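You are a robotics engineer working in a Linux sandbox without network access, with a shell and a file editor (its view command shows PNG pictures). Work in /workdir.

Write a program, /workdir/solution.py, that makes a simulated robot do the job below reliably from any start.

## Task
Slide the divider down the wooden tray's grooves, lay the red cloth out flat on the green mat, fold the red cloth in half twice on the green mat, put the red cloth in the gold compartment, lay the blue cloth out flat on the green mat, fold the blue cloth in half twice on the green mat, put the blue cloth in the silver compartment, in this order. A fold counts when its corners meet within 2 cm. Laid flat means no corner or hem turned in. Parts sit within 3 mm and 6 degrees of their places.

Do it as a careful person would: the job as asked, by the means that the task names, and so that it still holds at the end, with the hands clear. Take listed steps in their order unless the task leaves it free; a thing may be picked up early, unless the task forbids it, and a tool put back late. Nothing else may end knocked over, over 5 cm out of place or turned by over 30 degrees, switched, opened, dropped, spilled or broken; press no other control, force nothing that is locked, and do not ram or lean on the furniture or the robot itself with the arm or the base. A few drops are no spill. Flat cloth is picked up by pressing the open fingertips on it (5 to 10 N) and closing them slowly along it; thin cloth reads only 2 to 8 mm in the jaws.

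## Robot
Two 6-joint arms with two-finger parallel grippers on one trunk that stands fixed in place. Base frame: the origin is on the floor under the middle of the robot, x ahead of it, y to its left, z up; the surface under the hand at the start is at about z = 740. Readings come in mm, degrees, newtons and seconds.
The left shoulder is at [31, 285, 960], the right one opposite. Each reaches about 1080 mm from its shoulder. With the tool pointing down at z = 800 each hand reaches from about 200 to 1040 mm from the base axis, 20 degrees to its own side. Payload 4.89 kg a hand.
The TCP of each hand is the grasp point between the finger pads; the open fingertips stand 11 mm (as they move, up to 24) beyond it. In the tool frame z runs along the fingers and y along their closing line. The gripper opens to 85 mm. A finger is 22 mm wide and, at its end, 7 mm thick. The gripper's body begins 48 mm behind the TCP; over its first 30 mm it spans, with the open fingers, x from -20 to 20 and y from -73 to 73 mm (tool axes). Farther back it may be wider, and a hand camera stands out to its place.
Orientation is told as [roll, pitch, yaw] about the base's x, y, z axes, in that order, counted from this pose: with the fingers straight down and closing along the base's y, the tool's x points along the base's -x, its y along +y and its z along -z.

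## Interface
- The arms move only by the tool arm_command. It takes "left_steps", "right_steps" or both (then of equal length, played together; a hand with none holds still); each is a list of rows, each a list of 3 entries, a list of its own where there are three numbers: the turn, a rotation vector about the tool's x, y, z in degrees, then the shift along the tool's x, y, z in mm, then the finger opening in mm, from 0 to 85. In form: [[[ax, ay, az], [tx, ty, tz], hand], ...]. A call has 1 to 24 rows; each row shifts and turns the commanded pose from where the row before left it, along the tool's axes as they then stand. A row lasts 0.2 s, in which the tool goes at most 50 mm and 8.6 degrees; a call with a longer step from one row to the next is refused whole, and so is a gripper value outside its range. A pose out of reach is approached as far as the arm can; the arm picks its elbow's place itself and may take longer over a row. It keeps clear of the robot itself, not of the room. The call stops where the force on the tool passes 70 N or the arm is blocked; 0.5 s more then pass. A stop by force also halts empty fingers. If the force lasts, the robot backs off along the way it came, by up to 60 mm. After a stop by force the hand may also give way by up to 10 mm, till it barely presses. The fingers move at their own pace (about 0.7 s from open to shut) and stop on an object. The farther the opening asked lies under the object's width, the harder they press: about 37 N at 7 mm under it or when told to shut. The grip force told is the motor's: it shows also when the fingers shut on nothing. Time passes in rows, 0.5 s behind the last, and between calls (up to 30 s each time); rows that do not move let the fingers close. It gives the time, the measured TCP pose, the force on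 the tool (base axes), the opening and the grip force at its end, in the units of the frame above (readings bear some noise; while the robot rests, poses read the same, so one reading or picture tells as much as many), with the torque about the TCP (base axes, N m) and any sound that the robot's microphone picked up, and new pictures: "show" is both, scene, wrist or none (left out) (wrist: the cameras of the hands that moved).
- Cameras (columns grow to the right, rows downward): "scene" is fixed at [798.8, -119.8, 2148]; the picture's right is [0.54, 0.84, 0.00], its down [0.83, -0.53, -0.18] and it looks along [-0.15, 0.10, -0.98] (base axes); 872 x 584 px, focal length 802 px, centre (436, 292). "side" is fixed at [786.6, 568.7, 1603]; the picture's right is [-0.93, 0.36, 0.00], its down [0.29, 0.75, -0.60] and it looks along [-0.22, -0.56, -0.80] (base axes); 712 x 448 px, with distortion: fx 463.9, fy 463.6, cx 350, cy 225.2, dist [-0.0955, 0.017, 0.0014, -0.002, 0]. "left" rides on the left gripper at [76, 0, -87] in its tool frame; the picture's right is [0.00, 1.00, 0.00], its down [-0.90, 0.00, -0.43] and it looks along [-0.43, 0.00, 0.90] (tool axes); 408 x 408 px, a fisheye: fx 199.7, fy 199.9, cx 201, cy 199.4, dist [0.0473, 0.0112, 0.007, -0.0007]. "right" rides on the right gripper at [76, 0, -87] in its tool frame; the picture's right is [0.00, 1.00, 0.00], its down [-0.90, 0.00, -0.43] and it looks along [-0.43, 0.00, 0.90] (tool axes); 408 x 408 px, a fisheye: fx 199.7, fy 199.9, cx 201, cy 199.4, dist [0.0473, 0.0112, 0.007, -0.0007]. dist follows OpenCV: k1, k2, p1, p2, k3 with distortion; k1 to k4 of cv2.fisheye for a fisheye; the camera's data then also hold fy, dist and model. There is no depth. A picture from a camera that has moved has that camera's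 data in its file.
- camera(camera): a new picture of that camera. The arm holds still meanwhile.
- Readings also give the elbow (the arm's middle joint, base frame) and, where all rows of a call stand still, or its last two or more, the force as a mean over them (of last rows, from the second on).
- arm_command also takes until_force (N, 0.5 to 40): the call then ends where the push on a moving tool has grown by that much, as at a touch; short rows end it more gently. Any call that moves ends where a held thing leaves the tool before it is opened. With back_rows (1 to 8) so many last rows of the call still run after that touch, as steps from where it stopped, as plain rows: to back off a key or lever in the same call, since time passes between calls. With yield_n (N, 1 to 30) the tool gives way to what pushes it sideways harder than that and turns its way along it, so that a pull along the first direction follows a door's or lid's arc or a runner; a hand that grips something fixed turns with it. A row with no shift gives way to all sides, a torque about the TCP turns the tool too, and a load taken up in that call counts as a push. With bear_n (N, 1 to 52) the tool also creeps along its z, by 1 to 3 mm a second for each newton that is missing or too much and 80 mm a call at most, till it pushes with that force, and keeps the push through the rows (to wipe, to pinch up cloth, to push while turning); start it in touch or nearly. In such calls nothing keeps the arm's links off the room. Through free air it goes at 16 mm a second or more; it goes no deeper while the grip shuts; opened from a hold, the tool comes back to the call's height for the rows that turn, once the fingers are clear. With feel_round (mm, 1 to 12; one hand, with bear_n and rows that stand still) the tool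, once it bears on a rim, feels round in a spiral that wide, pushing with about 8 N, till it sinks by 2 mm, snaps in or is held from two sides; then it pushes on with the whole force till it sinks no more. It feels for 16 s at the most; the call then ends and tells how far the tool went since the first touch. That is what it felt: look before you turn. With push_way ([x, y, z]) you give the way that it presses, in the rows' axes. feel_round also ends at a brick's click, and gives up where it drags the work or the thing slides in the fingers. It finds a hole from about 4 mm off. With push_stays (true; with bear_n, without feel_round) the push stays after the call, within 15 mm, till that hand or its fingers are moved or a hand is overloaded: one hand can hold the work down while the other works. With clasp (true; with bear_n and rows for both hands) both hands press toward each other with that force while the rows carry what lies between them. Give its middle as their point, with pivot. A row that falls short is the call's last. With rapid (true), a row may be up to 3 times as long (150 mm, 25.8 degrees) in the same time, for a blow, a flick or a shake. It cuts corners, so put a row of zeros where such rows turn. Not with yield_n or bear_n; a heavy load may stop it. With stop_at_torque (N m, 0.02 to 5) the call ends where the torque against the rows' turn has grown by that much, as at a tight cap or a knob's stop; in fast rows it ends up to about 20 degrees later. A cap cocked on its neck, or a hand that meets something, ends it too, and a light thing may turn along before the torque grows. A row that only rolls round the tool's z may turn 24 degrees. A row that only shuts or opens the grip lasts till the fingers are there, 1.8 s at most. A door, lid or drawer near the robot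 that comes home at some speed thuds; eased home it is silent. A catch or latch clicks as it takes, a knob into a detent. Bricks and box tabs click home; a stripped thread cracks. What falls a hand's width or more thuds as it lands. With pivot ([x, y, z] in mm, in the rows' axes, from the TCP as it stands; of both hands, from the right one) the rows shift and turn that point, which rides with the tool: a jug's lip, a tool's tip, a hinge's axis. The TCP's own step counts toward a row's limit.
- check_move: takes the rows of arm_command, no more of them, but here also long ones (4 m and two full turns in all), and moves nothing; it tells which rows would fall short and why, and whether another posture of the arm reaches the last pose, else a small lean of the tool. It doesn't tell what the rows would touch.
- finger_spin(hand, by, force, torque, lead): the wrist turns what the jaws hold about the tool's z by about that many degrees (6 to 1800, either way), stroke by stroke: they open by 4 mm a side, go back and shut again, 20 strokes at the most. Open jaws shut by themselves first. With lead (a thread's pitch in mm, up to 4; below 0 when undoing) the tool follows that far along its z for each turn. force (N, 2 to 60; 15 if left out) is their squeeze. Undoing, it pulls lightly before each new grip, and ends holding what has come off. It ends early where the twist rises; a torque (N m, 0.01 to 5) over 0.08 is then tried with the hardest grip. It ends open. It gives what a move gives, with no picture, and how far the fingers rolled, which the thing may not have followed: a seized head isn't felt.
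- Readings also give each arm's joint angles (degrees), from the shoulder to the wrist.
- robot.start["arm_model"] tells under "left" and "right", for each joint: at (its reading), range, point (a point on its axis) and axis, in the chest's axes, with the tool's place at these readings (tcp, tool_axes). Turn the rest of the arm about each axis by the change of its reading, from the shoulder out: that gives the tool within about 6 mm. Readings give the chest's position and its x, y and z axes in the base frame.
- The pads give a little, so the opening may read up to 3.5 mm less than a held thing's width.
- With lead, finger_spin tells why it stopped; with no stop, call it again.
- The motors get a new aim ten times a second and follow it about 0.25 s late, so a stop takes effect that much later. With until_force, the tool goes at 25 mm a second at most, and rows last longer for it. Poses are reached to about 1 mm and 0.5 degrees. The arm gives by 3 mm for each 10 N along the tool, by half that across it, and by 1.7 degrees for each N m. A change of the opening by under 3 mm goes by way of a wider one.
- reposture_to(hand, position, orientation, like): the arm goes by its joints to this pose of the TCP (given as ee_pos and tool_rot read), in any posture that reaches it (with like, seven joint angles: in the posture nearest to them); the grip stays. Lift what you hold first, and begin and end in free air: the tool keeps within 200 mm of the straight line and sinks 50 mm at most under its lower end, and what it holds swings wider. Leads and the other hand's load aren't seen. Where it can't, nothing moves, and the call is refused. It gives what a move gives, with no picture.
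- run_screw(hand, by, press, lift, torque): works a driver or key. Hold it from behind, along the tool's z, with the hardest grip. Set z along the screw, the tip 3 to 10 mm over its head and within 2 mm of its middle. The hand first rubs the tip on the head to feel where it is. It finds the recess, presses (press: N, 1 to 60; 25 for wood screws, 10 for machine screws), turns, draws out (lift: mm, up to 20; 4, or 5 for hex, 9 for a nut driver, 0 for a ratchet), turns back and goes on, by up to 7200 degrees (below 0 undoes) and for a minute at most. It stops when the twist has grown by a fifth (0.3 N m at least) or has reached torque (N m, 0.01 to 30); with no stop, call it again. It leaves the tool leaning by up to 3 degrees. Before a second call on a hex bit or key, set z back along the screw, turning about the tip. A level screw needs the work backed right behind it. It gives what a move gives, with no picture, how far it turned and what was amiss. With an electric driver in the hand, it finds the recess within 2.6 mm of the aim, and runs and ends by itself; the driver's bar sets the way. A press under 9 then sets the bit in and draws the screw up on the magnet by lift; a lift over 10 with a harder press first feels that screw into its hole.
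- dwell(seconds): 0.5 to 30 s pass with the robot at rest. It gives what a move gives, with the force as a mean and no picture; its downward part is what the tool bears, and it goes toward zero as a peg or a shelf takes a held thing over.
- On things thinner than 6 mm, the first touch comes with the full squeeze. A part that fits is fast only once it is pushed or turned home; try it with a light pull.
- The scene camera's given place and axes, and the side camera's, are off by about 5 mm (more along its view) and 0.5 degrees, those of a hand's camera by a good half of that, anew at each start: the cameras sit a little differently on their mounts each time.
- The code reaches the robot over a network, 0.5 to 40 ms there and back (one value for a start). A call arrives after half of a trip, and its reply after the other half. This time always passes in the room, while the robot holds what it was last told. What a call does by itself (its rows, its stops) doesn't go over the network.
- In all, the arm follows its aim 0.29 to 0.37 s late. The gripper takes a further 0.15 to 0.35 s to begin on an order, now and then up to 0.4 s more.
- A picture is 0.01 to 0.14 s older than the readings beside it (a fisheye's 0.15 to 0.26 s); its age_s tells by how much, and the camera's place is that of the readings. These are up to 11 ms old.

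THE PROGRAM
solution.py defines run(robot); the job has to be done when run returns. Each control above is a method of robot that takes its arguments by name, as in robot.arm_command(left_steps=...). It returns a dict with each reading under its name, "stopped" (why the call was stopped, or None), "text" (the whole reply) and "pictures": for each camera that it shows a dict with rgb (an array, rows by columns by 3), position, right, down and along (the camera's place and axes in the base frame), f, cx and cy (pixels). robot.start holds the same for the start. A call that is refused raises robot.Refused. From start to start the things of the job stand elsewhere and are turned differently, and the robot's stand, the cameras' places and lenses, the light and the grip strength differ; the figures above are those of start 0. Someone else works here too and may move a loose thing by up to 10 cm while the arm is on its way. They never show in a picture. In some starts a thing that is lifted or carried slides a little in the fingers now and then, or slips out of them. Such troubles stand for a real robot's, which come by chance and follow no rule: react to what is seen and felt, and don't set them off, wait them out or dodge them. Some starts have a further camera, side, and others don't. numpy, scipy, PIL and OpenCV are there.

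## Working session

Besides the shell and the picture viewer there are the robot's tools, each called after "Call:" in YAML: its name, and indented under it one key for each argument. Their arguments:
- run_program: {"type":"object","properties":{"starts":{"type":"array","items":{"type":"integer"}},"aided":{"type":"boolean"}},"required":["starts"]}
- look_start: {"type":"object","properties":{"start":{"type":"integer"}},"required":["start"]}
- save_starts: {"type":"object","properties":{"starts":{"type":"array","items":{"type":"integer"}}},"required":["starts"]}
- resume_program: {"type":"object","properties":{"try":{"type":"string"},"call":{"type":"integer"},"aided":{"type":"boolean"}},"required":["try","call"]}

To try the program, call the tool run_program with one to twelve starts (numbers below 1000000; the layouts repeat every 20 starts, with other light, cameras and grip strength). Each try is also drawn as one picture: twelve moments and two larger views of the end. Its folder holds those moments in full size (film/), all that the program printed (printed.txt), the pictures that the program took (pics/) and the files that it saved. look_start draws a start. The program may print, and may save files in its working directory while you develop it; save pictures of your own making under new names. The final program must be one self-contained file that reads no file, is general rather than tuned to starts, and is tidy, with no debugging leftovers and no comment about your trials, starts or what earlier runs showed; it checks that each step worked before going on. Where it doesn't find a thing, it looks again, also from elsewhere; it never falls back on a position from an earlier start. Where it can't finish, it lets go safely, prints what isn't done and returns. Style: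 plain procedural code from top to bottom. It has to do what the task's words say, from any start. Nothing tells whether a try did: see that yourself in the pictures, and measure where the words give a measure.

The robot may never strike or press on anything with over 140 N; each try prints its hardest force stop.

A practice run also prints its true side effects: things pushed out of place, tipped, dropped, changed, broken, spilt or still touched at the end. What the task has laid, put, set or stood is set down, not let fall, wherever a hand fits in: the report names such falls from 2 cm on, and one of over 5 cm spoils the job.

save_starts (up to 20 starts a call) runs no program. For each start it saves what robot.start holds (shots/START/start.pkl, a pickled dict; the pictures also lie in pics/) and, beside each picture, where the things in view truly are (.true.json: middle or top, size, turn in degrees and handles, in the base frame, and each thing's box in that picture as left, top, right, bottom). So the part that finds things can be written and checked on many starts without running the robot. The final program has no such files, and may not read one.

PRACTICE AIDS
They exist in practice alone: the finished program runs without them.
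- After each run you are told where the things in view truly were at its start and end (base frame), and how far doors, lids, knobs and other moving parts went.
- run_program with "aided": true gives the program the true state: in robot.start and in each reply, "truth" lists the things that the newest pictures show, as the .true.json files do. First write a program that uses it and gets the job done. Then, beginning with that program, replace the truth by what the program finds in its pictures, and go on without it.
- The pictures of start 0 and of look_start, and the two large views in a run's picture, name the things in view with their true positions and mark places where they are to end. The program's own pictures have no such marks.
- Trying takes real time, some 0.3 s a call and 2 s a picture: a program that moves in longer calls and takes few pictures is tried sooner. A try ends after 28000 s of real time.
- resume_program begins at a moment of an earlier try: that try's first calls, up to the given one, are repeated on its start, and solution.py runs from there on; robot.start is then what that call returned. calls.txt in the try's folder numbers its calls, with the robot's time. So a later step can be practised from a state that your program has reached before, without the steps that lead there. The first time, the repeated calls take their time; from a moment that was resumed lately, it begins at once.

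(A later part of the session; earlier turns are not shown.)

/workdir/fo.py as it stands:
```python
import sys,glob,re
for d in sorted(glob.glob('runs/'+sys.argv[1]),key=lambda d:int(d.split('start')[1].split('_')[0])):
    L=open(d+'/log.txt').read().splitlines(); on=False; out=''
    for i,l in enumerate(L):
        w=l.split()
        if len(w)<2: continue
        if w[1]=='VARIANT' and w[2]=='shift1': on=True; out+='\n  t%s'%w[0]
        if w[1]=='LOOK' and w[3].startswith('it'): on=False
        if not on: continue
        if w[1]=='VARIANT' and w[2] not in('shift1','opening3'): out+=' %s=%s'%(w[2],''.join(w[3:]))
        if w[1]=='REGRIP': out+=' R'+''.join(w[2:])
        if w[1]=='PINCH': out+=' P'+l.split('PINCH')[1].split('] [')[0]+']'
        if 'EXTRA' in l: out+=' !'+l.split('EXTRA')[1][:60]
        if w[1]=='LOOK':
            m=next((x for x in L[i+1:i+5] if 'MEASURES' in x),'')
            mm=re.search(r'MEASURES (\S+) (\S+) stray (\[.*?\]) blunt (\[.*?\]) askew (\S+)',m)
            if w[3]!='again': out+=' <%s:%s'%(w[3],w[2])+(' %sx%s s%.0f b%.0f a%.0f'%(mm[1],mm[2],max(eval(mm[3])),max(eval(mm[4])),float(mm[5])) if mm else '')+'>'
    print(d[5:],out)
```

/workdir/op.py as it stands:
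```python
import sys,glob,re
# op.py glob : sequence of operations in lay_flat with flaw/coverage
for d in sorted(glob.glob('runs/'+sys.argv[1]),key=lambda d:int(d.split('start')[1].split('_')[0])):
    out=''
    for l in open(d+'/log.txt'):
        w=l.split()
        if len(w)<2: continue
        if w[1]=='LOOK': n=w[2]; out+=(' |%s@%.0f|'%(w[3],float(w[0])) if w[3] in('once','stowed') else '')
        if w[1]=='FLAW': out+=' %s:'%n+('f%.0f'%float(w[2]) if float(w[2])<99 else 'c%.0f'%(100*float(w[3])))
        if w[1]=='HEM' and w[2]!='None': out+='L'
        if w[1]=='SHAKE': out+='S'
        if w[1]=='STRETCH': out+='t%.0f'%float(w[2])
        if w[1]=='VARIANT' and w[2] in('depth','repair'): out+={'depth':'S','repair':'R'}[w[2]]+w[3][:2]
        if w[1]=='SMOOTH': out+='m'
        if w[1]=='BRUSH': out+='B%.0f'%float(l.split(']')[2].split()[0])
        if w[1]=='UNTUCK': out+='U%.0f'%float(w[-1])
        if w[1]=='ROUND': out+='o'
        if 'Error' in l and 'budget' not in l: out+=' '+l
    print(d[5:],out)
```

Call:
run_program:
  starts: [12,13,14,15,16,17,18,19,20,21,22,23]
  aided: true

```text
start 12: the program ran to its end; ended at 463 s after 242 calls; force stops 0; side effects: none; picture: runs/026_start12/film.png
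truly, at the start (base frame, mm): dark divider middle [817.0, 48.0, 767.0], turned -89.0 degrees; red cloth middle [553.0, -291.0, 758.0]; green mat top [614.0, 15.0, 741.0], turned -90.0 degrees; gold compartment top [527.0, 330.0, 745.0], turned -90.0 degrees; blue cloth middle [728.0, -291.0, 757.0]; silver compartment top [701.0, 330.0, 745.0], turned -90.0 degrees; scrap tray middle [649.0, -510.0, 751.0], turned -90.0 degrees; knurled filter nut middle [639.0, -660.0, 847.0], turned -90.0 degrees; filter cover middle [639.0, -660.0, 802.0], turned -90.0 degrees; clogged cartridge middle [534.0, -560.0, 763.0], turned -90.0 degrees; wooden cloth tray middle [614.0, 330.0, 760.0], turned -90.0 degrees; filter leaflet middle [948.0, -660.0, 873.0], turned -90.0 degrees; slotted block middle [817.0, 48.0, 747.0], turned -89.0 degrees
truly, at the end (base frame, mm): dark divider middle [819.0, 52.0, 767.0], turned -91.0 degrees; red cloth middle [527.0, 329.0, 753.0]; green mat top [614.0, 15.0, 741.0], turned -90.0 degrees; gold compartment top [524.0, 330.0, 745.0], turned -90.0 degrees; blue cloth middle [547.0, 9.0, 744.0]; silver compartment top [698.0, 329.0, 745.0], turned -90.0 degrees; purple case middle [589.0, 495.0, 753.0], turned -97.0 degrees; clogged cartridge middle [534.0, -560.0, 763.0], turned -90.0 degrees; wooden cloth tray middle [611.0, 330.0, 760.0], turned -90.0 degrees; scrap tray middle [649.0, -510.0, 751.0], turned -90.0 degrees; white case middle [679.0, 490.0, 753.0], turned -85.0 degrees; mailer right front ear middle [506.0, 580.0, 741.0], turned to 0.0 degrees (shut 90.0, open 0.0); knurled filter nut middle [639.0, -660.0, 847.0], turned -90.0 degrees; mailer right side middle [582.0, 580.0, 741.0], turned to 0.0 degrees (shut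 90.0, open 0.0); filter cover middle [639.0, -660.0, 802.0], turned -90.0 degrees; mailer right back ear middle [657.0, 580.0, 741.0], turned to 0.0 degrees (shut 90.0, open 0.0)
truly, parts that move: mailer right front ear turns from 90 (shut) to 0 (open) degrees: 0 at the start, 0 to 0 on the way, 0 at the end; mailer right side turns from 90 (shut) to 0 (open) degrees: 0 at the start, 0 to 0 on the way, 0 at the end; mailer right back ear turns from 90 (shut) to 0 (open) degrees: 0 at the start, 0 to 0 on the way, 0 at the end; mailer right lid wing turns from 90 (shut) to 0 (open) degrees: 0 at the start, 0 to 0 on the way, 0 at the end; mailer front wall turns from 90 (shut) to 0 (open) degrees: -0 at the start, -0 to -0 on the way, -0 at the end; mailer wall top turns from 90 (shut) to 0 (open) degrees: -0 at the start, -0 to -0 on the way, -0 at the end; mailer inner wall turns from 90 (shut) to 0 (open) degrees: -0 at the start, -0 to -0 on the way, -0 at the end; mailer back wall turns from 90 (shut) to 0 (open) degrees: -0 at the start, -0 to -0 on the way, -0 at the end
Not done: folding the blue cloth and putting it in the silver compartment

start 13: the program ran to its end; ended at 458 s after 219 calls; force stops 0; side effects: none; picture: runs/026_start13/film.png
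truly, at the start (base frame, mm): dark divider middle [841.0, 27.0, 767.0], turned -107.0 degrees; red cloth middle [553.0, -291.0, 758.0]; green mat top [614.0, 15.0, 741.0], turned -90.0 degrees; gold compartment top [527.0, 330.0, 745.0], turned -90.0 degrees; blue cloth middle [729.0, -291.0, 757.0]; silver compartment top [701.0, 330.0, 745.0], turned -90.0 degrees; wooden cloth tray middle [614.0, 330.0, 760.0], turned -90.0 degrees; scrap tray middle [649.0, -510.0, 751.0], turned -90.0 degrees; clogged cartridge middle [534.0, -560.0, 763.0], turned -90.0 degrees; knurled filter nut middle [639.0, -660.0, 847.0], turned -90.0 degrees; filter cover middle [639.0, -660.0, 802.0], turned -90.0 degrees; slotted block middle [841.0, 27.0, 747.0], turned -107.0 degrees; purple case middle [589.0, 495.0, 753.0], turned -97.0 degrees; white case middle [679.0, 490.0, 753.0], turned -85.0 degrees
truly, at the end (base frame, mm): dark divider middle [841.0, 27.0, 767.0], turned -107.0 degrees; red cloth middle [528.0, 326.0, 752.0]; green mat top [614.0, 15.0, 741.0], turned -90.0 degrees; gold compartment top [527.0, 330.0, 745.0], turned -90.0 degrees; blue cloth middle [561.0, -9.0, 747.0]; silver compartment top [701.0, 330.0, 745.0], turned -90.0 degrees; purple case middle [589.0, 495.0, 753.0], turned -97.0 degrees; clogged cartridge middle [534.0, -560.0, 763.0], turned -90.0 degrees; wooden cloth tray middle [614.0, 330.0, 760.0], turned -90.0 degrees; scrap tray middle [649.0, -510.0, 751.0], turned -90.0 degrees; white case middle [679.0, 490.0, 753.0], turned -85.0 degrees; mailer right front ear middle [506.0, 580.0, 741.0], turned to 0.0 degrees (shut 90.0, open 0.0); knurled filter nut middle [639.0, -660.0, 847.0], turned -90.0 degrees; mailer right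 side middle [582.0, 580.0, 741.0], turned to 0.0 degrees (shut 90.0, open 0.0); filter cover middle [639.0, -660.0, 802.0], turned -90.0 degrees; mailer right back ear middle [657.0, 580.0, 741.0], turned to 0.0 degrees (shut 90.0, open 0.0)
truly, parts that move: mailer right front ear turns from 90 (shut) to 0 (open) degrees: 0 at the start, 0 to 0 on the way, 0 at the end; mailer right side turns from 90 (shut) to 0 (open) degrees: 0 at the start, 0 to 0 on the way, 0 at the end; mailer right back ear turns from 90 (shut) to 0 (open) degrees: 0 at the start, 0 to 0 on the way, 0 at the end; mailer right lid wing turns from 90 (shut) to 0 (open) degrees: 0 at the start, 0 to 0 on the way, 0 at the end; mailer front wall turns from 90 (shut) to 0 (open) degrees: -0 at the start, -0 to -0 on the way, -0 at the end; mailer wall top turns from 90 (shut) to 0 (open) degrees: -0 at the start, -0 to -0 on the way, -0 at the end; mailer inner wall turns from 90 (shut) to 0 (open) degrees: -0 at the start, -0 to -0 on the way, -0 at the end; mailer back wall turns from 90 (shut) to 0 (open) degrees: -0 at the start, -0 to -0 on the way, -0 at the end
Not done: folding the blue cloth and putting it in the silver compartment

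start 14: the program ran to its end; ended at 462 s after 230 calls; force stops 0; side effects: none; picture: runs/026_start14/film.png
truly, at the start (base frame, mm): dark divider middle [829.0, 81.0, 767.0], turned -96.0 degrees; red cloth middle [553.0, -291.0, 758.0]; green mat top [614.0, 15.0, 741.0], turned -90.0 degrees; gold compartment top [527.0, 330.0, 745.0], turned -90.0 degrees; blue cloth middle [729.0, -291.0, 757.0]; silver compartment top [701.0, 330.0, 745.0], turned -90.0 degrees; mailer right front ear middle [506.0, 580.0, 741.0], turned to 0.0 degrees (shut 90.0, open 0.0); mailer inner wall middle [463.0, 695.0, 741.0], turned to -0.0 degrees (shut 90.0, open 0.0); mailer wall top middle [485.0, 695.0, 741.0], turned to -0.0 degrees (shut 90.0, open 0.0); mailer front wall middle [507.0, 695.0, 741.0], turned to -0.0 degrees (shut 90.0, open 0.0); scrap tray middle [649.0, -510.0, 751.0], turned -90.0 degrees; mailer right side middle [582.0, 580.0, 741.0], turned to 0.0 degrees (shut 90.0, open 0.0); clogged cartridge middle [534.0, -560.0, 763.0], turned -90.0 degrees; purple case middle [589.0, 495.0, 753.0], turned -97.0 degrees; mailer middle [582.0, 695.0, 741.0], turned -90.0 degrees; knurled filter nut middle [639.0, -660.0, 847.0], turned -90.0 degrees
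truly, at the end (base frame, mm): dark divider middle [829.0, 81.0, 767.0], turned -96.0 degrees; red cloth middle [592.0, 16.0, 744.0]; green mat top [614.0, 15.0, 741.0], turned -90.0 degrees; gold compartment top [527.0, 330.0, 745.0], turned -90.0 degrees; blue cloth middle [729.0, -291.0, 757.0]; silver compartment top [701.0, 330.0, 745.0], turned -90.0 degrees; purple case middle [589.0, 495.0, 753.0], turned -97.0 degrees; clogged cartridge middle [534.0, -560.0, 763.0], turned -90.0 degrees; wooden cloth tray middle [614.0, 330.0, 760.0], turned -90.0 degrees; scrap tray middle [649.0, -510.0, 751.0], turned -90.0 degrees; white case middle [679.0, 490.0, 753.0], turned -85.0 degrees; mailer right front ear middle [506.0, 580.0, 741.0], turned to 0.0 degrees (shut 90.0, open 0.0); knurled filter nut middle [639.0, -660.0, 847.0], turned -90.0 degrees; mailer right side middle [582.0, 580.0, 741.0], turned to 0.0 degrees (shut 90.0, open 0.0); filter cover middle [639.0, -660.0, 802.0], turned -90.0 degrees; mailer right back ear middle [657.0, 580.0, 741.0], turned to 0.0 degrees (shut 90.0, open 0.0)
truly, parts that move: mailer right front ear turns from 90 (shut) to 0 (open) degrees: 0 at the start, 0 to 0 on the way, 0 at the end; mailer inner wall turns from 90 (shut) to 0 (open) degrees: -0 at the start, -0 to -0 on the way, -0 at the end; mailer wall top turns from 90 (shut) to 0 (open) degrees: -0 at the start, -0 to -0 on the way, -0 at the end; mailer front wall turns from 90 (shut) to 0 (open) degrees: -0 at the start, -0 to -0 on the way, -0 at the end; mailer right side turns from 90 (shut) to 0 (open) degrees: 0 at the start, 0 to 0 on the way, 0 at the end; mailer right back ear turns from 90 (shut) to 0 (open) degrees: 0 at the start, 0 to 0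 on the way, 0 at the end; mailer right lid wing turns from 90 (shut) to 0 (open) degrees: 0 at the start, 0 to 0 on the way, 0 at the end
Not done: folding the red cloth and putting it in the gold compartment
Not done: folding the blue cloth and putting it in the silver compartment

start 15: the program ran to its end; ended at 472 s after 245 calls; force stops 0; side effects: none; picture: runs/026_start15/film.png
truly, at the start (base frame, mm): dark divider middle [865.0, 153.0, 767.0], turned -61.0 degrees; red cloth middle [553.0, -291.0, 758.0]; green mat top [614.0, 15.0, 741.0], turned -90.0 degrees; gold compartment top [527.0, 330.0, 745.0], turned -90.0 degrees; blue cloth middle [728.0, -291.0, 757.0]; silver compartment top [701.0, 330.0, 745.0], turned -90.0 degrees; wooden cloth tray middle [614.0, 330.0, 760.0], turned -90.0 degrees; scrap tray middle [649.0, -510.0, 751.0], turned -90.0 degrees; clogged cartridge middle [534.0, -560.0, 763.0], turned -90.0 degrees; knurled filter nut middle [639.0, -660.0, 847.0], turned -90.0 degrees
truly, at the end (base frame, mm): dark divider middle [865.0, 153.0, 767.0], turned -61.0 degrees; red cloth middle [539.0, 326.0, 753.0]; green mat top [614.0, 15.0, 741.0], turned -90.0 degrees; gold compartment top [527.0, 330.0, 745.0], turned -90.0 degrees; blue cloth middle [652.0, -14.0, 754.0]; silver compartment top [701.0, 330.0, 745.0], turned -90.0 degrees; purple case middle [589.0, 495.0, 753.0], turned -97.0 degrees; clogged cartridge middle [534.0, -560.0, 763.0], turned -90.0 degrees; wooden cloth tray middle [614.0, 330.0, 760.0], turned -90.0 degrees; scrap tray middle [649.0, -510.0, 751.0], turned -90.0 degrees; white case middle [679.0, 490.0, 753.0], turned -85.0 degrees; mailer right front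 ear middle [506.0, 580.0, 741.0], turned to 0.0 degrees (shut 90.0, open 0.0); knurled filter nut middle [639.0, -660.0, 847.0], turned -90.0 degrees; mailer right side middle [582.0, 580.0, 741.0], turned to 0.0 degrees (shut 90.0, open 0.0); filter cover middle [639.0, -660.0, 802.0], turned -90.0 degrees; mailer right back ear middle [657.0, 580.0, 741.0], turned to 0.0 degrees (shut 90.0, open 0.0)
truly, parts that move: mailer right front ear turns from 90 (shut) to 0 (open) degrees: 0 at the start, 0 to 0 on the way, 0 at the end; mailer right side turns from 90 (shut) to 0 (open) degrees: 0 at the start, 0 to 0 on the way, 0 at the end; mailer right back ear turns from 90 (shut) to 0 (open) degrees: 0 at the start, 0 to 0 on the way, 0 at the end; mailer right lid wing turns from 90 (shut) to 0 (open) degrees: 0 at the start, 0 to 0 on the way, 0 at the end; mailer front wall turns from 90 (shut) to 0 (open) degrees: -0 at the start, -0 to -0 on the way, -0 at the end; mailer wall top turns from 90 (shut) to 0 (open) degrees: -0 at the start, -0 to -0 on the way, -0 at the end; mailer inner wall turns from 90 (shut) to 0 (open) degrees: -0 at the start, -0 to -0 on the way, -0 at the end; mailer back wall turns from 90 (shut) to 0 (open) degrees: -0 at the start, -0 to -0 on the way, -0 at the end
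Not done: folding the blue cloth and putting it in the silver compartment

start 16: the program ran to its end; ended at 546 s after 257 calls; force stops 0; side effects: none; picture: runs/026_start16/film.png
truly, at the start (base frame, mm): dark divider middle [857.0, 48.0, 767.0], turned -110.0 degrees; red cloth middle [553.0, -291.0, 758.0]; green mat top [614.0, 15.0, 741.0], turned -90.0 degrees; gold compartment top [527.0, 330.0, 745.0], turned -90.0 degrees; blue cloth middle [729.0, -291.0, 757.0]; silver compartment top [701.0, 330.0, 745.0], turned -90.0 degrees; wooden cloth tray middle [614.0, 330.0, 760.0], turned -90.0 degrees; slotted block middle [857.0, 48.0, 747.0], turned -110.0 degrees; white case middle [679.0, 490.0, 753.0], turned -85.0 degrees; purple case middle [589.0, 495.0, 753.0], turned -97.0 degrees; clogged cartridge middle [534.0, -560.0, 763.0], turned -90.0 degrees; scrap tray middle [649.0, -510.0, 751.0], turned -90.0 degrees; knurled filter nut middle [639.0, -660.0, 847.0], turned -90.0 degrees; filter cover middle [639.0, -660.0, 802.0], turned -90.0 degrees
truly, at the end (base frame, mm): dark divider middle [857.0, 48.0, 767.0], turned -110.0 degrees; red cloth middle [536.0, 332.0, 751.0]; green mat top [614.0, 15.0, 741.0], turned -90.0 degrees; gold compartment top [527.0, 330.0, 745.0], turned -90.0 degrees; blue cloth middle [706.0, 320.0, 754.0]; silver compartment top [701.0, 330.0, 745.0], turned -90.0 degrees; purple case middle [589.0, 495.0, 753.0], turned -97.0 degrees; clogged cartridge middle [534.0, -560.0, 763.0], turned -90.0 degrees; wooden cloth tray middle [614.0, 330.0, 760.0], turned -90.0 degrees; scrap tray middle [649.0, -510.0, 751.0], turned -90.0 degrees; white case middle [679.0, 490.0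, 753.0], turned -85.0 degrees; mailer right front ear middle [506.0, 580.0, 741.0], turned to 0.0 degrees (shut 90.0, open 0.0); knurled filter nut middle [639.0, -660.0, 847.0], turned -90.0 degrees; mailer right side middle [582.0, 580.0, 741.0], turned to 0.0 degrees (shut 90.0, open 0.0); filter cover middle [639.0, -660.0, 802.0], turned -90.0 degrees; mailer right back ear middle [657.0, 580.0, 741.0], turned to 0.0 degrees (shut 90.0, open 0.0)
truly, parts that move: mailer right front ear turns from 90 (shut) to 0 (open) degrees: 0 at the start, 0 to 0 on the way, 0 at the end; mailer right side turns from 90 (shut) to 0 (open) degrees: 0 at the start, 0 to 0 on the way, 0 at the end; mailer right back ear turns from 90 (shut) to 0 (open) degrees: 0 at the start, 0 to 0 on the way, 0 at the end; mailer right lid wing turns from 90 (shut) to 0 (open) degrees: 0 at the start, 0 to 0 on the way, 0 at the end; mailer front wall turns from 90 (shut) to 0 (open) degrees: -0 at the start, -0 to -0 on the way, -0 at the end; mailer wall top turns from 90 (shut) to 0 (open) degrees: -0 at the start, -0 to -0 on the way, -0 at the end; mailer inner wall turns from 90 (shut) to 0 (open) degrees: -0 at the start, -0 to -0 on the way, -0 at the end; mailer back wall turns from 90 (shut) to 0 (open) degrees: -0 at the start, -0 to -0 on the way, -0 at the end

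start 17: the program ran to its end; ended at 479 s after 240 calls; force stops 0; side effects: none; picture: runs/026_start17/film.png
truly, at the start (base frame, mm): dark divider middle [872.0, 108.0, 767.0], turned -70.0 degrees; red cloth middle [553.0, -291.0, 758.0]; green mat top [614.0, 15.0, 741.0], turned -90.0 degrees; gold compartment top [527.0, 330.0, 745.0], turned -90.0 degrees; blue cloth middle [729.0, -291.0, 757.0]; silver compartment top [701.0, 330.0, 745.0], turned -90.0 degrees; scrap tray middle [649.0, -510.0, 751.0], turned -90.0 degrees; wooden cloth tray middle [614.0, 330.0, 760.0], turned -90.0 degrees; knurled filter nut middle [639.0, -660.0, 847.0], turned -90.0 degrees; clogged cartridge middle [534.0, -560.0, 763.0], turned -90.0 degrees; filter cover middle [639.0, -660.0, 802.0], turned -90.0 degrees; slotted block middle [872.0, 108.0, 747.0], turned -70.0 degrees; white case middle [679.0, 490.0, 753.0], turned -85.0 degrees; purple case middle [589.0, 495.0, 753.0], turned -97.0 degrees
truly, at the end (base frame, mm): dark divider middle [872.0, 108.0, 767.0], turned -70.0 degrees; red cloth middle [536.0, 319.0, 752.0]; green mat top [614.0, 15.0, 741.0], turned -90.0 degrees; gold compartment top [527.0, 330.0, 745.0], turned -90.0 degrees; blue cloth middle [649.0, -24.0, 751.0]; silver compartment top [701.0, 330.0, 745.0], turned -90.0 degrees; purple case middle [589.0, 495.0, 753.0], turned -97.0 degrees; clogged cartridge middle [534.0, -560.0, 763.0], turned -90.0 degrees; wooden cloth tray middle [614.0, 330.0, 760.0], turned -90.0 degrees; scrap tray middle [649.0, -510.0, 751.0], turned -90.0 degrees; white case middle [679.0, 490.0, 753.0], turned -85.0 degrees; mailer right front ear middle [506.0, 580.0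, 741.0], turned to 0.0 degrees (shut 90.0, open 0.0); knurled filter nut middle [639.0, -660.0, 847.0], turned -90.0 degrees; mailer right side middle [582.0, 580.0, 741.0], turned to 0.0 degrees (shut 90.0, open 0.0); filter cover middle [639.0, -660.0, 802.0], turned -90.0 degrees; mailer right back ear middle [657.0, 580.0, 741.0], turned to 0.0 degrees (shut 90.0, open 0.0)
truly, parts that move: mailer right front ear turns from 90 (shut) to 0 (open) degrees: 0 at the start, 0 to 0 on the way, 0 at the end; mailer right side turns from 90 (shut) to 0 (open) degrees: 0 at the start, 0 to 0 on the way, 0 at the end; mailer right back ear turns from 90 (shut) to 0 (open) degrees: 0 at the start, 0 to 0 on the way, 0 at the end; mailer right lid wing turns from 90 (shut) to 0 (open) degrees: 0 at the start, 0 to 0 on the way, 0 at the end; mailer front wall turns from 90 (shut) to 0 (open) degrees: -0 at the start, -0 to -0 on the way, -0 at the end; mailer wall top turns from 90 (shut) to 0 (open) degrees: -0 at the start, -0 to -0 on the way, -0 at the end; mailer inner wall turns from 90 (shut) to 0 (open) degrees: -0 at the start, -0 to -0 on the way, -0 at the end; mailer back wall turns from 90 (shut) to 0 (open) degrees: -0 at the start, -0 to -0 on the way, -0 at the end
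Not done: folding the blue cloth and putting it in the silver compartment

start 18: the program ran to its end; ended at 464 s after 235 calls; force stops 0; side effects: none; picture: runs/026_start18/film.png
truly, at the start (base frame, mm): dark divider middle [828.0, 149.0, 767.0], turned -101.0 degrees; red cloth middle [553.0, -291.0, 758.0]; green mat top [614.0, 15.0, 741.0], turned -90.0 degrees; gold compartment top [527.0, 330.0, 745.0], turned -90.0 degrees; blue cloth middle [728.0, -291.0, 757.0]; silver compartment top [701.0, 330.0, 745.0], turned -90.0 degrees; wooden cloth tray middle [614.0, 330.0, 760.0], turned -90.0 degrees; scrap tray middle [649.0, -510.0, 751.0], turned -90.0 degrees; purple case middle [589.0, 495.0, 753.0], turned -97.0 degrees; clogged cartridge middle [534.0, -560.0, 763.0], turned -90.0 degrees; white case middle [679.0, 490.0, 753.0], turned -85.0 degrees; slotted block middle [828.0, 149.0, 747.0], turned -101.0 degrees; knurled filter nut middle [639.0, -660.0, 847.0], turned -90.0 degrees
truly, at the end (base frame, mm): dark divider middle [823.0, 149.0, 767.0], turned -103.0 degrees; red cloth middle [533.0, 333.0, 752.0]; green mat top [614.0, 15.0, 741.0], turned -90.0 degrees; gold compartment top [527.0, 330.0, 745.0], turned -90.0 degrees; blue cloth middle [649.0, 23.0, 746.0]; silver compartment top [701.0, 330.0, 745.0], turned -90.0 degrees; purple case middle [589.0, 495.0, 753.0], turned -97.0 degrees; clogged cartridge middle [534.0, -560.0, 763.0], turned -90.0 degrees; wooden cloth tray middle [614.0, 330.0, 760.0], turned -90.0 degrees; white case middle [679.0, 490.0, 753.0], turned -85.0 degrees; scrap tray middle [649.0, -510.0, 751.0], turned -90.0 degrees; mailer right front ear middle [506.0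, 580.0, 741.0], turned to 0.0 degrees (shut 90.0, open 0.0); mailer right side middle [582.0, 580.0, 741.0], turned to 0.0 degrees (shut 90.0, open 0.0); knurled filter nut middle [639.0, -660.0, 847.0], turned -90.0 degrees; filter cover middle [639.0, -660.0, 802.0], turned -90.0 degrees; mailer right back ear middle [657.0, 580.0, 741.0], turned to 0.0 degrees (shut 90.0, open 0.0)
truly, parts that move: mailer right front ear turns from 90 (shut) to 0 (open) degrees: 0 at the start, 0 to 0 on the way, 0 at the end; mailer right side turns from 90 (shut) to 0 (open) degrees: 0 at the start, 0 to 0 on the way, 0 at the end; mailer right back ear turns from 90 (shut) to 0 (open) degrees: 0 at the start, 0 to 0 on the way, 0 at the end; mailer right lid wing turns from 90 (shut) to 0 (open) degrees: 0 at the start, 0 to 0 on the way, 0 at the end; mailer front wall turns from 90 (shut) to 0 (open) degrees: -0 at the start, -0 to -0 on the way, -0 at the end; mailer wall top turns from 90 (shut) to 0 (open) degrees: -0 at the start, -0 to -0 on the way, -0 at the end; mailer inner wall turns from 90 (shut) to 0 (open) degrees: -0 at the start, -0 to -0 on the way, -0 at the end; mailer back wall turns from 90 (shut) to 0 (open) degrees: -0 at the start, -0 to -0 on the way, -0 at the end
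Not done: folding the blue cloth and putting it in the silver compartment

start 19: the program ran to its end; ended at 482 s after 228 calls; force stops 0; side effects: none; picture: runs/026_start19/film.png
truly, at the start (base frame, mm): dark divider middle [844.0, 153.0, 767.0], turned -109.0 degrees; red cloth middle [553.0, -291.0, 758.0]; green mat top [614.0, 15.0, 741.0], turned -90.0 degrees; gold compartment top [527.0, 330.0, 745.0], turned -90.0 degrees; blue cloth middle [729.0, -291.0, 757.0]; silver compartment top [701.0, 330.0, 745.0], turned -90.0 degrees; wooden cloth tray middle [614.0, 330.0, 760.0], turned -90.0 degrees; scrap tray middle [649.0, -510.0, 751.0], turned -90.0 degrees; slotted block middle [844.0, 153.0, 747.0], turned -109.0 degrees; clogged cartridge middle [534.0, -560.0, 763.0], turned -90.0 degrees; knurled filter nut middle [639.0, -660.0, 847.0], turned -90.0 degrees; filter cover middle [639.0, -660.0, 802.0], turned -90.0 degrees; purple case middle [589.0, 495.0, 753.0], turned -97.0 degrees; white case middle [679.0, 490.0, 753.0], turned -85.0 degrees
truly, at the end (base frame, mm): dark divider middle [844.0, 153.0, 767.0], turned -109.0 degrees; red cloth middle [530.0, 341.0, 750.0]; green mat top [614.0, 15.0, 741.0], turned -90.0 degrees; gold compartment top [526.0, 330.0, 745.0], turned -90.0 degrees; blue cloth middle [675.0, -19.0, 750.0]; silver compartment top [700.0, 330.0, 745.0], turned -90.0 degrees; purple case middle [589.0, 495.0, 753.0], turned -97.0 degrees; clogged cartridge middle [534.0, -560.0, 763.0], turned -90.0 degrees; wooden cloth tray middle [613.0, 330.0, 760.0], turned -90.0 degrees; scrap tray middle [649.0, -510.0, 751.0], turned -90.0 degrees; white case middle [679.0, 490.0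, 753.0], turned -85.0 degrees; mailer right front ear middle [506.0, 580.0, 741.0], turned to 0.0 degrees (shut 90.0, open 0.0); knurled filter nut middle [639.0, -660.0, 847.0], turned -90.0 degrees; mailer right side middle [582.0, 580.0, 741.0], turned to 0.0 degrees (shut 90.0, open 0.0); filter cover middle [639.0, -660.0, 802.0], turned -90.0 degrees; mailer right back ear middle [657.0, 580.0, 741.0], turned to 0.0 degrees (shut 90.0, open 0.0)
truly, parts that move: mailer right front ear turns from 90 (shut) to 0 (open) degrees: 0 at the start, 0 to 0 on the way, 0 at the end; mailer right side turns from 90 (shut) to 0 (open) degrees: 0 at the start, 0 to 0 on the way, 0 at the end; mailer right back ear turns from 90 (shut) to 0 (open) degrees: 0 at the start, 0 to 0 on the way, 0 at the end; mailer right lid wing turns from 90 (shut) to 0 (open) degrees: 0 at the start, 0 to 0 on the way, 0 at the end; mailer front wall turns from 90 (shut) to 0 (open) degrees: -0 at the start, -0 to -0 on the way, -0 at the end; mailer wall top turns from 90 (shut) to 0 (open) degrees: -0 at the start, -0 to -0 on the way, -0 at the end; mailer inner wall turns from 90 (shut) to 0 (open) degrees: -0 at the start, -0 to -0 on the way, -0 at the end; mailer back wall turns from 90 (shut) to 0 (open) degrees: -0 at the start, -0 to -0 on the way, -0 at the end
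Not done: folding the blue cloth and putting it in the silver compartment

start 20: the program ran to its end; ended at 467 s after 237 calls; force stops 0; side effects: none; picture: runs/026_start20/film.png
truly, at the start (base frame, mm): dark divider middle [853.0, 51.0, 767.0], turned -119.0 degrees; red cloth middle [553.0, -291.0, 758.0]; green mat top [614.0, 15.0, 741.0], turned -90.0 degrees; gold compartment top [527.0, 330.0, 745.0], turned -90.0 degrees; blue cloth middle [728.0, -291.0, 757.0]; silver compartment top [701.0, 330.0, 745.0], turned -90.0 degrees; knurled filter nut middle [639.0, -660.0, 847.0], turned -90.0 degrees; scrap tray middle [649.0, -510.0, 751.0], turned -90.0 degrees; filter cover middle [639.0, -660.0, 802.0], turned -90.0 degrees; wooden cloth tray middle [614.0, 330.0, 760.0], turned -90.0 degrees; clogged cartridge middle [534.0, -560.0, 763.0], turned -90.0 degrees; white case middle [679.0, 490.0, 753.0], turned -85.0 degrees; purple case middle [589.0, 495.0, 753.0], turned -97.0 degrees; slotted block middle [853.0, 51.0, 747.0], turned -119.0 degrees; filter leaflet middle [948.0, -660.0, 873.0], turned -90.0 degrees
truly, at the end (base frame, mm): dark divider middle [853.0, 51.0, 767.0], turned -119.0 degrees; red cloth middle [530.0, 314.0, 753.0]; green mat top [614.0, 15.0, 741.0], turned -90.0 degrees; gold compartment top [527.0, 330.0, 745.0], turned -90.0 degrees; blue cloth middle [630.0, -22.0, 744.0]; silver compartment top [701.0, 330.0, 745.0], turned -90.0 degrees; purple case middle [589.0, 495.0, 753.0], turned -97.0 degrees; clogged cartridge middle [534.0, -560.0, 763.0], turned -90.0 degrees; wooden cloth tray middle [614.0, 330.0, 760.0], turned -90.0 degrees; scrap tray middle [649.0,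 -510.0, 751.0], turned -90.0 degrees; white case middle [679.0, 490.0, 753.0], turned -85.0 degrees; mailer right front ear middle [506.0, 580.0, 741.0], turned to 0.0 degrees (shut 90.0, open 0.0); knurled filter nut middle [639.0, -660.0, 847.0], turned -90.0 degrees; mailer right side middle [582.0, 580.0, 741.0], turned to 0.0 degrees (shut 90.0, open 0.0); filter cover middle [639.0, -660.0, 802.0], turned -90.0 degrees; mailer right back ear middle [657.0, 580.0, 741.0], turned to 0.0 degrees (shut 90.0, open 0.0)
truly, parts that move: mailer right front ear turns from 90 (shut) to 0 (open) degrees: 0 at the start, 0 to 0 on the way, 0 at the end; mailer right side turns from 90 (shut) to 0 (open) degrees: 0 at the start, 0 to 0 on the way, 0 at the end; mailer right back ear turns from 90 (shut) to 0 (open) degrees: 0 at the start, 0 to 0 on the way, 0 at the end; mailer right lid wing turns from 90 (shut) to 0 (open) degrees: 0 at the start, 0 to 0 on the way, 0 at the end; mailer front wall turns from 90 (shut) to 0 (open) degrees: -0 at the start, -0 to -0 on the way, -0 at the end; mailer wall top turns from 90 (shut) to 0 (open) degrees: -0 at the start, -0 to -0 on the way, -0 at the end; mailer inner wall turns from 90 (shut) to 0 (open) degrees: -0 at the start, -0 to -0 on the way, -0 at the end; mailer back wall turns from 90 (shut) to 0 (open) degrees: -0 at the start, -0 to -0 on the way, -0 at the end
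Not done: folding the blue cloth and putting it in the silver compartment

start 21: the program ran to its end; ended at 459 s after 215 calls; force stops 0; side effects: none; picture: runs/026_start21/film.png
truly, at the start (base frame, mm): dark divider middle [840.0, 78.0, 767.0], turned -72.0 degrees; red cloth middle [553.0, -291.0, 758.0]; green mat top [614.0, 15.0, 741.0], turned -90.0 degrees; gold compartment top [527.0, 330.0, 745.0], turned -90.0 degrees; blue cloth middle [728.0, -291.0, 757.0]; silver compartment top [701.0, 330.0, 745.0], turned -90.0 degrees; wooden cloth tray middle [614.0, 330.0, 760.0], turned -90.0 degrees; slotted block middle [840.0, 78.0, 747.0], turned -72.0 degrees; white case middle [679.0, 490.0, 753.0], turned -85.0 degrees; clogged cartridge middle [534.0, -560.0, 763.0], turned -90.0 degrees; purple case middle [589.0, 495.0, 753.0], turned -97.0 degrees; scrap tray middle [649.0, -510.0, 751.0], turned -90.0 degrees; knurled filter nut middle [639.0, -660.0, 847.0], turned -90.0 degrees; mailer right back ear middle [657.0, 580.0, 741.0], turned to 0.0 degrees (shut 90.0, open 0.0); filter cover middle [639.0, -660.0, 802.0], turned -90.0 degrees; mailer right lid wing middle [730.0, 590.0, 741.0], turned to 0.0 degrees (shut 90.0, open 0.0)
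truly, at the end (base frame, mm): dark divider middle [840.0, 78.0, 767.0], turned -72.0 degrees; red cloth middle [540.0, 337.0, 749.0]; green mat top [614.0, 15.0, 741.0], turned -90.0 degrees; gold compartment top [527.0, 330.0, 745.0], turned -90.0 degrees; blue cloth middle [636.0, 11.0, 743.0]; silver compartment top [701.0, 330.0, 745.0], turned -90.0 degrees; purple case middle [589.0, 495.0, 753.0], turned -97.0 degrees; clogged cartridge middle [534.0, -560.0, 763.0], turned -90.0 degrees; wooden cloth tray middle [614.0, 330.0, 760.0], turned -90.0 degrees; scrap tray middle [649.0, -510.0, 751.0], turned -90.0 degrees; white case middle [679.0, 490.0, 753.0], turned -85.0 degrees; mailer right front ear middle [506.0, 580.0, 741.0], turned to 0.0 degrees (shut 90.0, open 0.0); knurled filter nut middle [639.0, -660.0, 847.0], turned -90.0 degrees; mailer right side middle [582.0, 580.0, 741.0], turned to 0.0 degrees (shut 90.0, open 0.0); filter cover middle [639.0, -660.0, 802.0], turned -90.0 degrees; mailer right back ear middle [657.0, 580.0, 741.0], turned to 0.0 degrees (shut 90.0, open 0.0)
truly, parts that move: mailer right back ear turns from 90 (shut) to 0 (open) degrees: 0 at the start, 0 to 0 on the way, 0 at the end; mailer right lid wing turns from 90 (shut) to 0 (open) degrees: 0 at the start, 0 to 0 on the way, 0 at the end; mailer right front ear turns from 90 (shut) to 0 (open) degrees: 0 at the start, 0 to 0 on the way, 0 at the end; mailer right side turns from 90 (shut) to 0 (open) degrees: 0 at the start, 0 to 0 on the way, 0 at the end; mailer front wall turns from 90 (shut) to 0 (open) degrees: -0 at the start, -0 to -0 on the way, -0 at the end; mailer wall top turns from 90 (shut) to 0 (open) degrees: -0 at the start, -0 to -0 on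 the way, -0 at the end; mailer inner wall turns from 90 (shut) to 0 (open) degrees: -0 at the start, -0 to -0 on the way, -0 at the end; mailer back wall turns from 90 (shut) to 0 (open) degrees: -0 at the start, -0 to -0 on the way, -0 at the end
Not done: folding the blue cloth and putting it in the silver compartment

start 22: the program ran to its end; ended at 457 s after 205 calls; force stops 0; side effects: none; picture: runs/026_start22/film.png
truly, at the start (base frame, mm): dark divider middle [830.0, 72.0, 767.0], turned -85.0 degrees; red cloth middle [553.0, -291.0, 758.0]; green mat top [614.0, 15.0, 741.0], turned -90.0 degrees; gold compartment top [527.0, 330.0, 745.0], turned -90.0 degrees; blue cloth middle [729.0, -291.0, 757.0]; silver compartment top [701.0, 330.0, 745.0], turned -90.0 degrees; wooden cloth tray middle [614.0, 330.0, 760.0], turned -90.0 degrees; scrap tray middle [649.0, -510.0, 751.0], turned -90.0 degrees; clogged cartridge middle [534.0, -560.0, 763.0], turned -90.0 degrees; slotted block middle [830.0, 72.0, 747.0], turned -85.0 degrees; knurled filter nut middle [639.0, -660.0, 847.0], turned -90.0 degrees; filter cover middle [639.0, -660.0, 802.0], turned -90.0 degrees; purple case middle [589.0, 495.0, 753.0], turned -97.0 degrees; white case middle [679.0, 490.0, 753.0], turned -85.0 degrees
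truly, at the end (base frame, mm): dark divider middle [828.0, 71.0, 767.0], turned -85.0 degrees; red cloth middle [588.0, 15.0, 743.0]; green mat top [614.0, 15.0, 741.0], turned -90.0 degrees; gold compartment top [527.0, 330.0, 745.0], turned -90.0 degrees; blue cloth middle [729.0, -291.0, 757.0]; silver compartment top [701.0, 330.0, 745.0], turned -90.0 degrees; purple case middle [589.0, 495.0, 753.0], turned -97.0 degrees; clogged cartridge middle [534.0, -560.0, 763.0], turned -90.0 degrees; wooden cloth tray middle [614.0, 330.0, 760.0], turned -90.0 degrees; scrap tray middle [649.0, -510.0, 751.0], turned -90.0 degrees; white case middle [679.0, 490.0, 753.0], turned -85.0 degrees; mailer right front ear middle [506.0, 580.0, 741.0], turned to 0.0 degrees (shut 90.0, open 0.0); knurled filter nut middle [639.0, -660.0, 847.0], turned -90.0 degrees; mailer right side middle [582.0, 580.0, 741.0], turned to 0.0 degrees (shut 90.0, open 0.0); filter cover middle [639.0, -660.0, 802.0], turned -90.0 degrees; mailer right back ear middle [657.0, 580.0, 741.0], turned to 0.0 degrees (shut 90.0, open 0.0)
truly, parts that move: mailer right front ear turns from 90 (shut) to 0 (open) degrees: 0 at the start, 0 to 0 on the way, 0 at the end; mailer right side turns from 90 (shut) to 0 (open) degrees: 0 at the start, 0 to 0 on the way, 0 at the end; mailer right back ear turns from 90 (shut) to 0 (open) degrees: 0 at the start, 0 to 0 on the way, 0 at the end; mailer right lid wing turns from 90 (shut) to 0 (open) degrees: 0 at the start, 0 to 0 on the way, 0 at the end; mailer front wall turns from 90 (shut) to 0 (open) degrees: -0 at the start, -0 to -0 on the way, -0 at the end; mailer wall top turns from 90 (shut) to 0 (open) degrees: -0 at the start, -0 to -0 on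 the way, -0 at the end; mailer inner wall turns from 90 (shut) to 0 (open) degrees: -0 at the start, -0 to -0 on the way, -0 at the end
Not done: folding the red cloth and putting it in the gold compartment
Not done: folding the blue cloth and putting it in the silver compartment

start 23: the program ran to its end; ended at 466 s after 233 calls; force stops 0; side effects: none; picture: runs/026_start23/film.png
truly, at the start (base frame, mm): dark divider middle [841.0, 114.0, 767.0], turned -69.0 degrees; red cloth middle [553.0, -291.0, 758.0]; green mat top [614.0, 15.0, 741.0], turned -90.0 degrees; gold compartment top [527.0, 330.0, 745.0], turned -90.0 degrees; blue cloth middle [728.0, -291.0, 757.0]; silver compartment top [701.0, 330.0, 745.0], turned -90.0 degrees; wooden cloth tray middle [614.0, 330.0, 760.0], turned -90.0 degrees; purple case middle [589.0, 495.0, 753.0], turned -97.0 degrees; slotted block middle [841.0, 114.0, 747.0], turned -69.0 degrees; white case middle [679.0, 490.0, 753.0], turned -85.0 degrees; clogged cartridge middle [534.0, -560.0, 763.0], turned -90.0 degrees; scrap tray middle [649.0, -510.0, 751.0], turned -90.0 degrees
truly, at the end (base frame, mm): dark divider middle [837.0, 113.0, 767.0], turned -69.0 degrees; red cloth middle [535.0, 313.0, 758.0]; green mat top [614.0, 15.0, 741.0], turned -90.0 degrees; gold compartment top [521.0, 330.0, 745.0], turned -90.0 degrees; blue cloth middle [668.0, 21.0, 744.0]; silver compartment top [695.0, 329.0, 745.0], turned -90.0 degrees; purple case middle [589.0, 495.0, 753.0], turned -97.0 degrees; clogged cartridge middle [534.0, -560.0, 763.0], turned -90.0 degrees; wooden cloth tray middle [608.0, 329.0, 760.0], turned -90.0 degrees; scrap tray middle [649.0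, -510.0, 751.0], turned -90.0 degrees; white case middle [679.0, 490.0, 753.0], turned -85.0 degrees; knurled filter nut middle [639.0, -660.0, 847.0], turned -90.0 degrees; mailer right front ear middle [506.0, 580.0, 741.0], turned to 0.0 degrees (shut 90.0, open 0.0); mailer right side middle [582.0, 580.0, 741.0], turned to 0.0 degrees (shut 90.0, open 0.0); filter cover middle [639.0, -660.0, 802.0], turned -90.0 degrees; mailer right back ear middle [657.0, 580.0, 741.0], turned to 0.0 degrees (shut 90.0, open 0.0)
truly, parts that move: mailer right front ear turns from 90 (shut) to 0 (open) degrees: 0 at the start, 0 to 0 on the way, 0 at the end; mailer right side turns from 90 (shut) to 0 (open) degrees: 0 at the start, 0 to 0 on the way, 0 at the end; mailer right back ear turns from 90 (shut) to 0 (open) degrees: 0 at the start, 0 to 0 on the way, 0 at the end; mailer right lid wing turns from 90 (shut) to 0 (open) degrees: 0 at the start, 0 to 0 on the way, 0 at the end; mailer front wall turns from 90 (shut) to 0 (open) degrees: -0 at the start, -0 to -0 on the way, -0 at the end; mailer wall top turns from 90 (shut) to 0 (open) degrees: -0 at the start, -0 to -0 on the way, -0 at the end; mailer inner wall turns from 90 (shut) to 0 (open) degrees: -0 at the start, -0 to -0 on the way, -0 at the end
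Not done: folding the blue cloth and putting it in the silver compartment
```

```bash
cd /workdir; python3 op.py '026_*'; python3 fo.py '026_*'
```

```text
026_start12  2:c20S 3:c61L 4:f24m 5:f8t8 6:f3 |once@161| |stowed@242| 12:c24S 13:c50L 14:f29m 15:f13B18 16:f14t14 17:f11L 18:f31m 19:f12B16 20:f13t11 21:f9L
026_start13  2:c20S 3:c58L 4:c84m 5:c88t34 6:f7t7 7:f4 |once@190| |stowed@270| 13:c24S 15:c25S 16:c44L 17:c44S 18:c44L
026_start14  2:c20S 3:c33L 4:c52S 5:c34S 6:c35S 7:c46S 8:c43L 9:c80m 10:f20t9 11:f18t10 12:f20t5 13:f20B15 14:f12t7 15:f9t8 16:f8t5 17:f10L 18:f19m 19:f11B9
026_start15  2:c20S 3:c55L 4:c74m 5:f42t42 6:c88L 7:f24m 8:f10t6 9:f12t5 10:f12t5 11:f13Lo 12:f24L 13:f17m 14:f12B10 15:f13t13 16:f9t6 17:f9t7 18:f8t6 19:f7 |once@361| |stowed@433| 25:c25S
026_start16  2:c20S 3:c32L 4:f22m 5:f6 |once@134| |stowed@207| 11:c24S 12:c34L 13:c39L 14:c77m 15:c87t45 16:f25t25 17:f23t23 18:f22L 19:f12m 20:f4 |once@469| |stowed@541|
026_start17  2:c20S 3:c46S 4:c46S 5:c55S 6:c55Lo 7:c63L 8:f25m 9:f10t10 10:f10t7 11:f10Lo 12:f9 |once@289| 14:f17m 15:f9t9 16:f6 |once@373| |stowed@434| 22:c24S
026_start18  2:c19S 3:c52L 4:c76m 5:c85t49 6:c88t28 7:f56t25 8:f55B22 9:c87L 10:f25m 11:f12t12 12:f7t7 13:f6 |once@278| |stowed@364| 19:c24S 20:c46L 21:c78m
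026_start19  2:c20S 3:c32L 4:c68Lo 5:c62Lo 6:c65L 7:f28m 8:f4 |once@201| |stowed@292| 14:c25S 16:c26S 17:c36S 18:c38S 19:c40S 20:c33S
026_start20  2:c20S 3:c50L 4:c87m 5:f4 |once@138| |stowed@297| 14:c24S 15:c36L 16:c81m 17:f19t10 18:f17t9 19:f20t5 20:f18B8 21:f25t13
026_start21  2:c20S 3:c36L 4:c36L 5:c58L 6:f21m 7:f15B15 8:f4 |once@213| |stowed@287| 14:c24S 15:c34L 16:c48L 17:c58Lo 18:c60L 19:f13m
026_start22  2:c20S 3:c64L 4:c85m 5:f5 |once@173| 7:c53L 8:c84m 9:f18t18 10:f10t10 11:f9t6 12:f8 |once@340| 14:c45L 15:c54L 16:f10m
026_start23  2:c20S 3:c49L 4:c74m 5:f15t5 6:f15t8 7:f13B10 8:f13L 9:f28m 10:f5 |once@240| |stowed@303| 16:c25S 17:c48L 18:c84m 19:f75t36 20:f62L 21:f30t17 22:f24t7
026_start12 
  t118.9 P [2.1, 1.9] <once:7 123.3x254.1 s3 b5 a1> kind=['hop',70,42] P [8.4, 2.1] R[2.9,2.1] <after:8 123.2x147.6 s18 b20 a14> P [2.3, 2.4] <stowed:10 131.6x137.3 s24 b25 a41>
026_start13 
  t156.3 P [2.0, 2.0] <once:8 126.7x254.8 s2 b3 a4> kind=['over',86,42] P [1.9, 1.5] <after:9 129.1x139.6 s21 b19 a17> P [3.3, 2.6] <stowed:11 128.6x136.9 s17 b16 a14>
026_start14 
026_start15 
  t336.4 P [1.5, 2.0] <once:20 126.3x254.4 s4 b5 a2> kind=['hop',70,42] P [2.5, 2.2] R[8.9,2.2] R[8.3,2.2] <after:21 130.6x148.3 s20 b20 a19> P [2.6, 2.1] <stowed:23 122.6x147.8 s27 b28 a28>
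026_start16 
  t104.5 P [2.1, 1.7] <once:6 123.3x254.3 s4 b1 a3> kind=['hop',70,42] P [2.1, 1.9] R[2.6,1.9] <after:7 130.6x136.5 s10 b16 a4> P [2.7, 2.2] <stowed:9 127.1x128.1 s9 b10 a1>
  t443.9 P [1.7, 1.2] <once:21 125.8x257.6 s3 b5 a4> kind=['hop',70,42] P [2.1, 2.3] R[2.0,2.3] <after:22 135.1x135.9 s13 b14 a12> P [2.1, 1.7] <stowed:24 131.3x131.9 s9 b12 a17>
026_start17 
  t264.5 P [2.3, 2.3] <once:13 127.1x262.5 s8 b11 a13> P [1.8, 1.8]
  t343.3 P [2.0, 2.0] <once:17 124.2x258.6 s2 b3 a1> kind=['over',86,42] P [1.9, 1.6] <after:18 123.9x133.0 s7 b12 a3> P [2.4, 2.2] <stowed:20 117.7x147.4 s14 b18 a2>
026_start18 
  t246.2 P [1.9, 2.2] <once:14 125.4x256.0 s2 b2 a1> kind=['hop',70,42] P [2.6, 1.6] R[2.9,1.6] <after:15 134.9x136.7 s13 b13 a5> P [2.9, 2.3] <stowed:17 123.9x132.9 s13 b12 a10>
026_start19 
  t170.6 P [1.4, 1.7] <once:9 124.3x255.0 s3 b4 a4> kind=['hop',70,42] P [1.8, 1.9] R[2.8,1.9] <after:10 128.8x143.2 s7 b8 a8> P [2.9, 2.2] <stowed:12 125.4x132.5 s12 b9 a7>
026_start20 
  t113.0 P [1.8, 1.8] <once:6 125.7x254.6 s2 b2 a4> kind=['hop',70,42] P [2.0, 2.5] R[2.7,2.0] <after:7 138.2x139.5 s20 b20 a18> P [1.8, 8.5] P [2.1, 6.9] P [1.8, 6.7] P [1.8, 2.6] <stowed:12 135.3x152.9 s18 b39 a79>
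026_start21 
  t187.0 P [1.4, 1.8] <once:9 124.4x254.7 s2 b4 a3> kind=['over',78,36] P [3.2, 1.8] <after:10 127.3x129.7 s3 b3 a6> P [3.3, 2.9] <stowed:12 125.0x126.0 s4 b5 a3>
026_start22 
  t131.8 P [2.3, 1.8] <once:6 133.3x256.6 s4 b7 a2> P [1.5, 2.5]
  t303.5 P [2.2, 2.1] <once:13 136.2x255.0 s3 b4 a3> P [1.5, 2.2]
026_start23 
  t215.0 P [1.9, 2.0] <once:11 128.1x258.7 s8 b9 a7> kind=['over',78,36] P [1.2, 1.5] <after:12 142.8x149.9 s20 b39 a85> P [2.0, 2.0] <stowed:14 128.1x145.5 s25 b36 a65>
```

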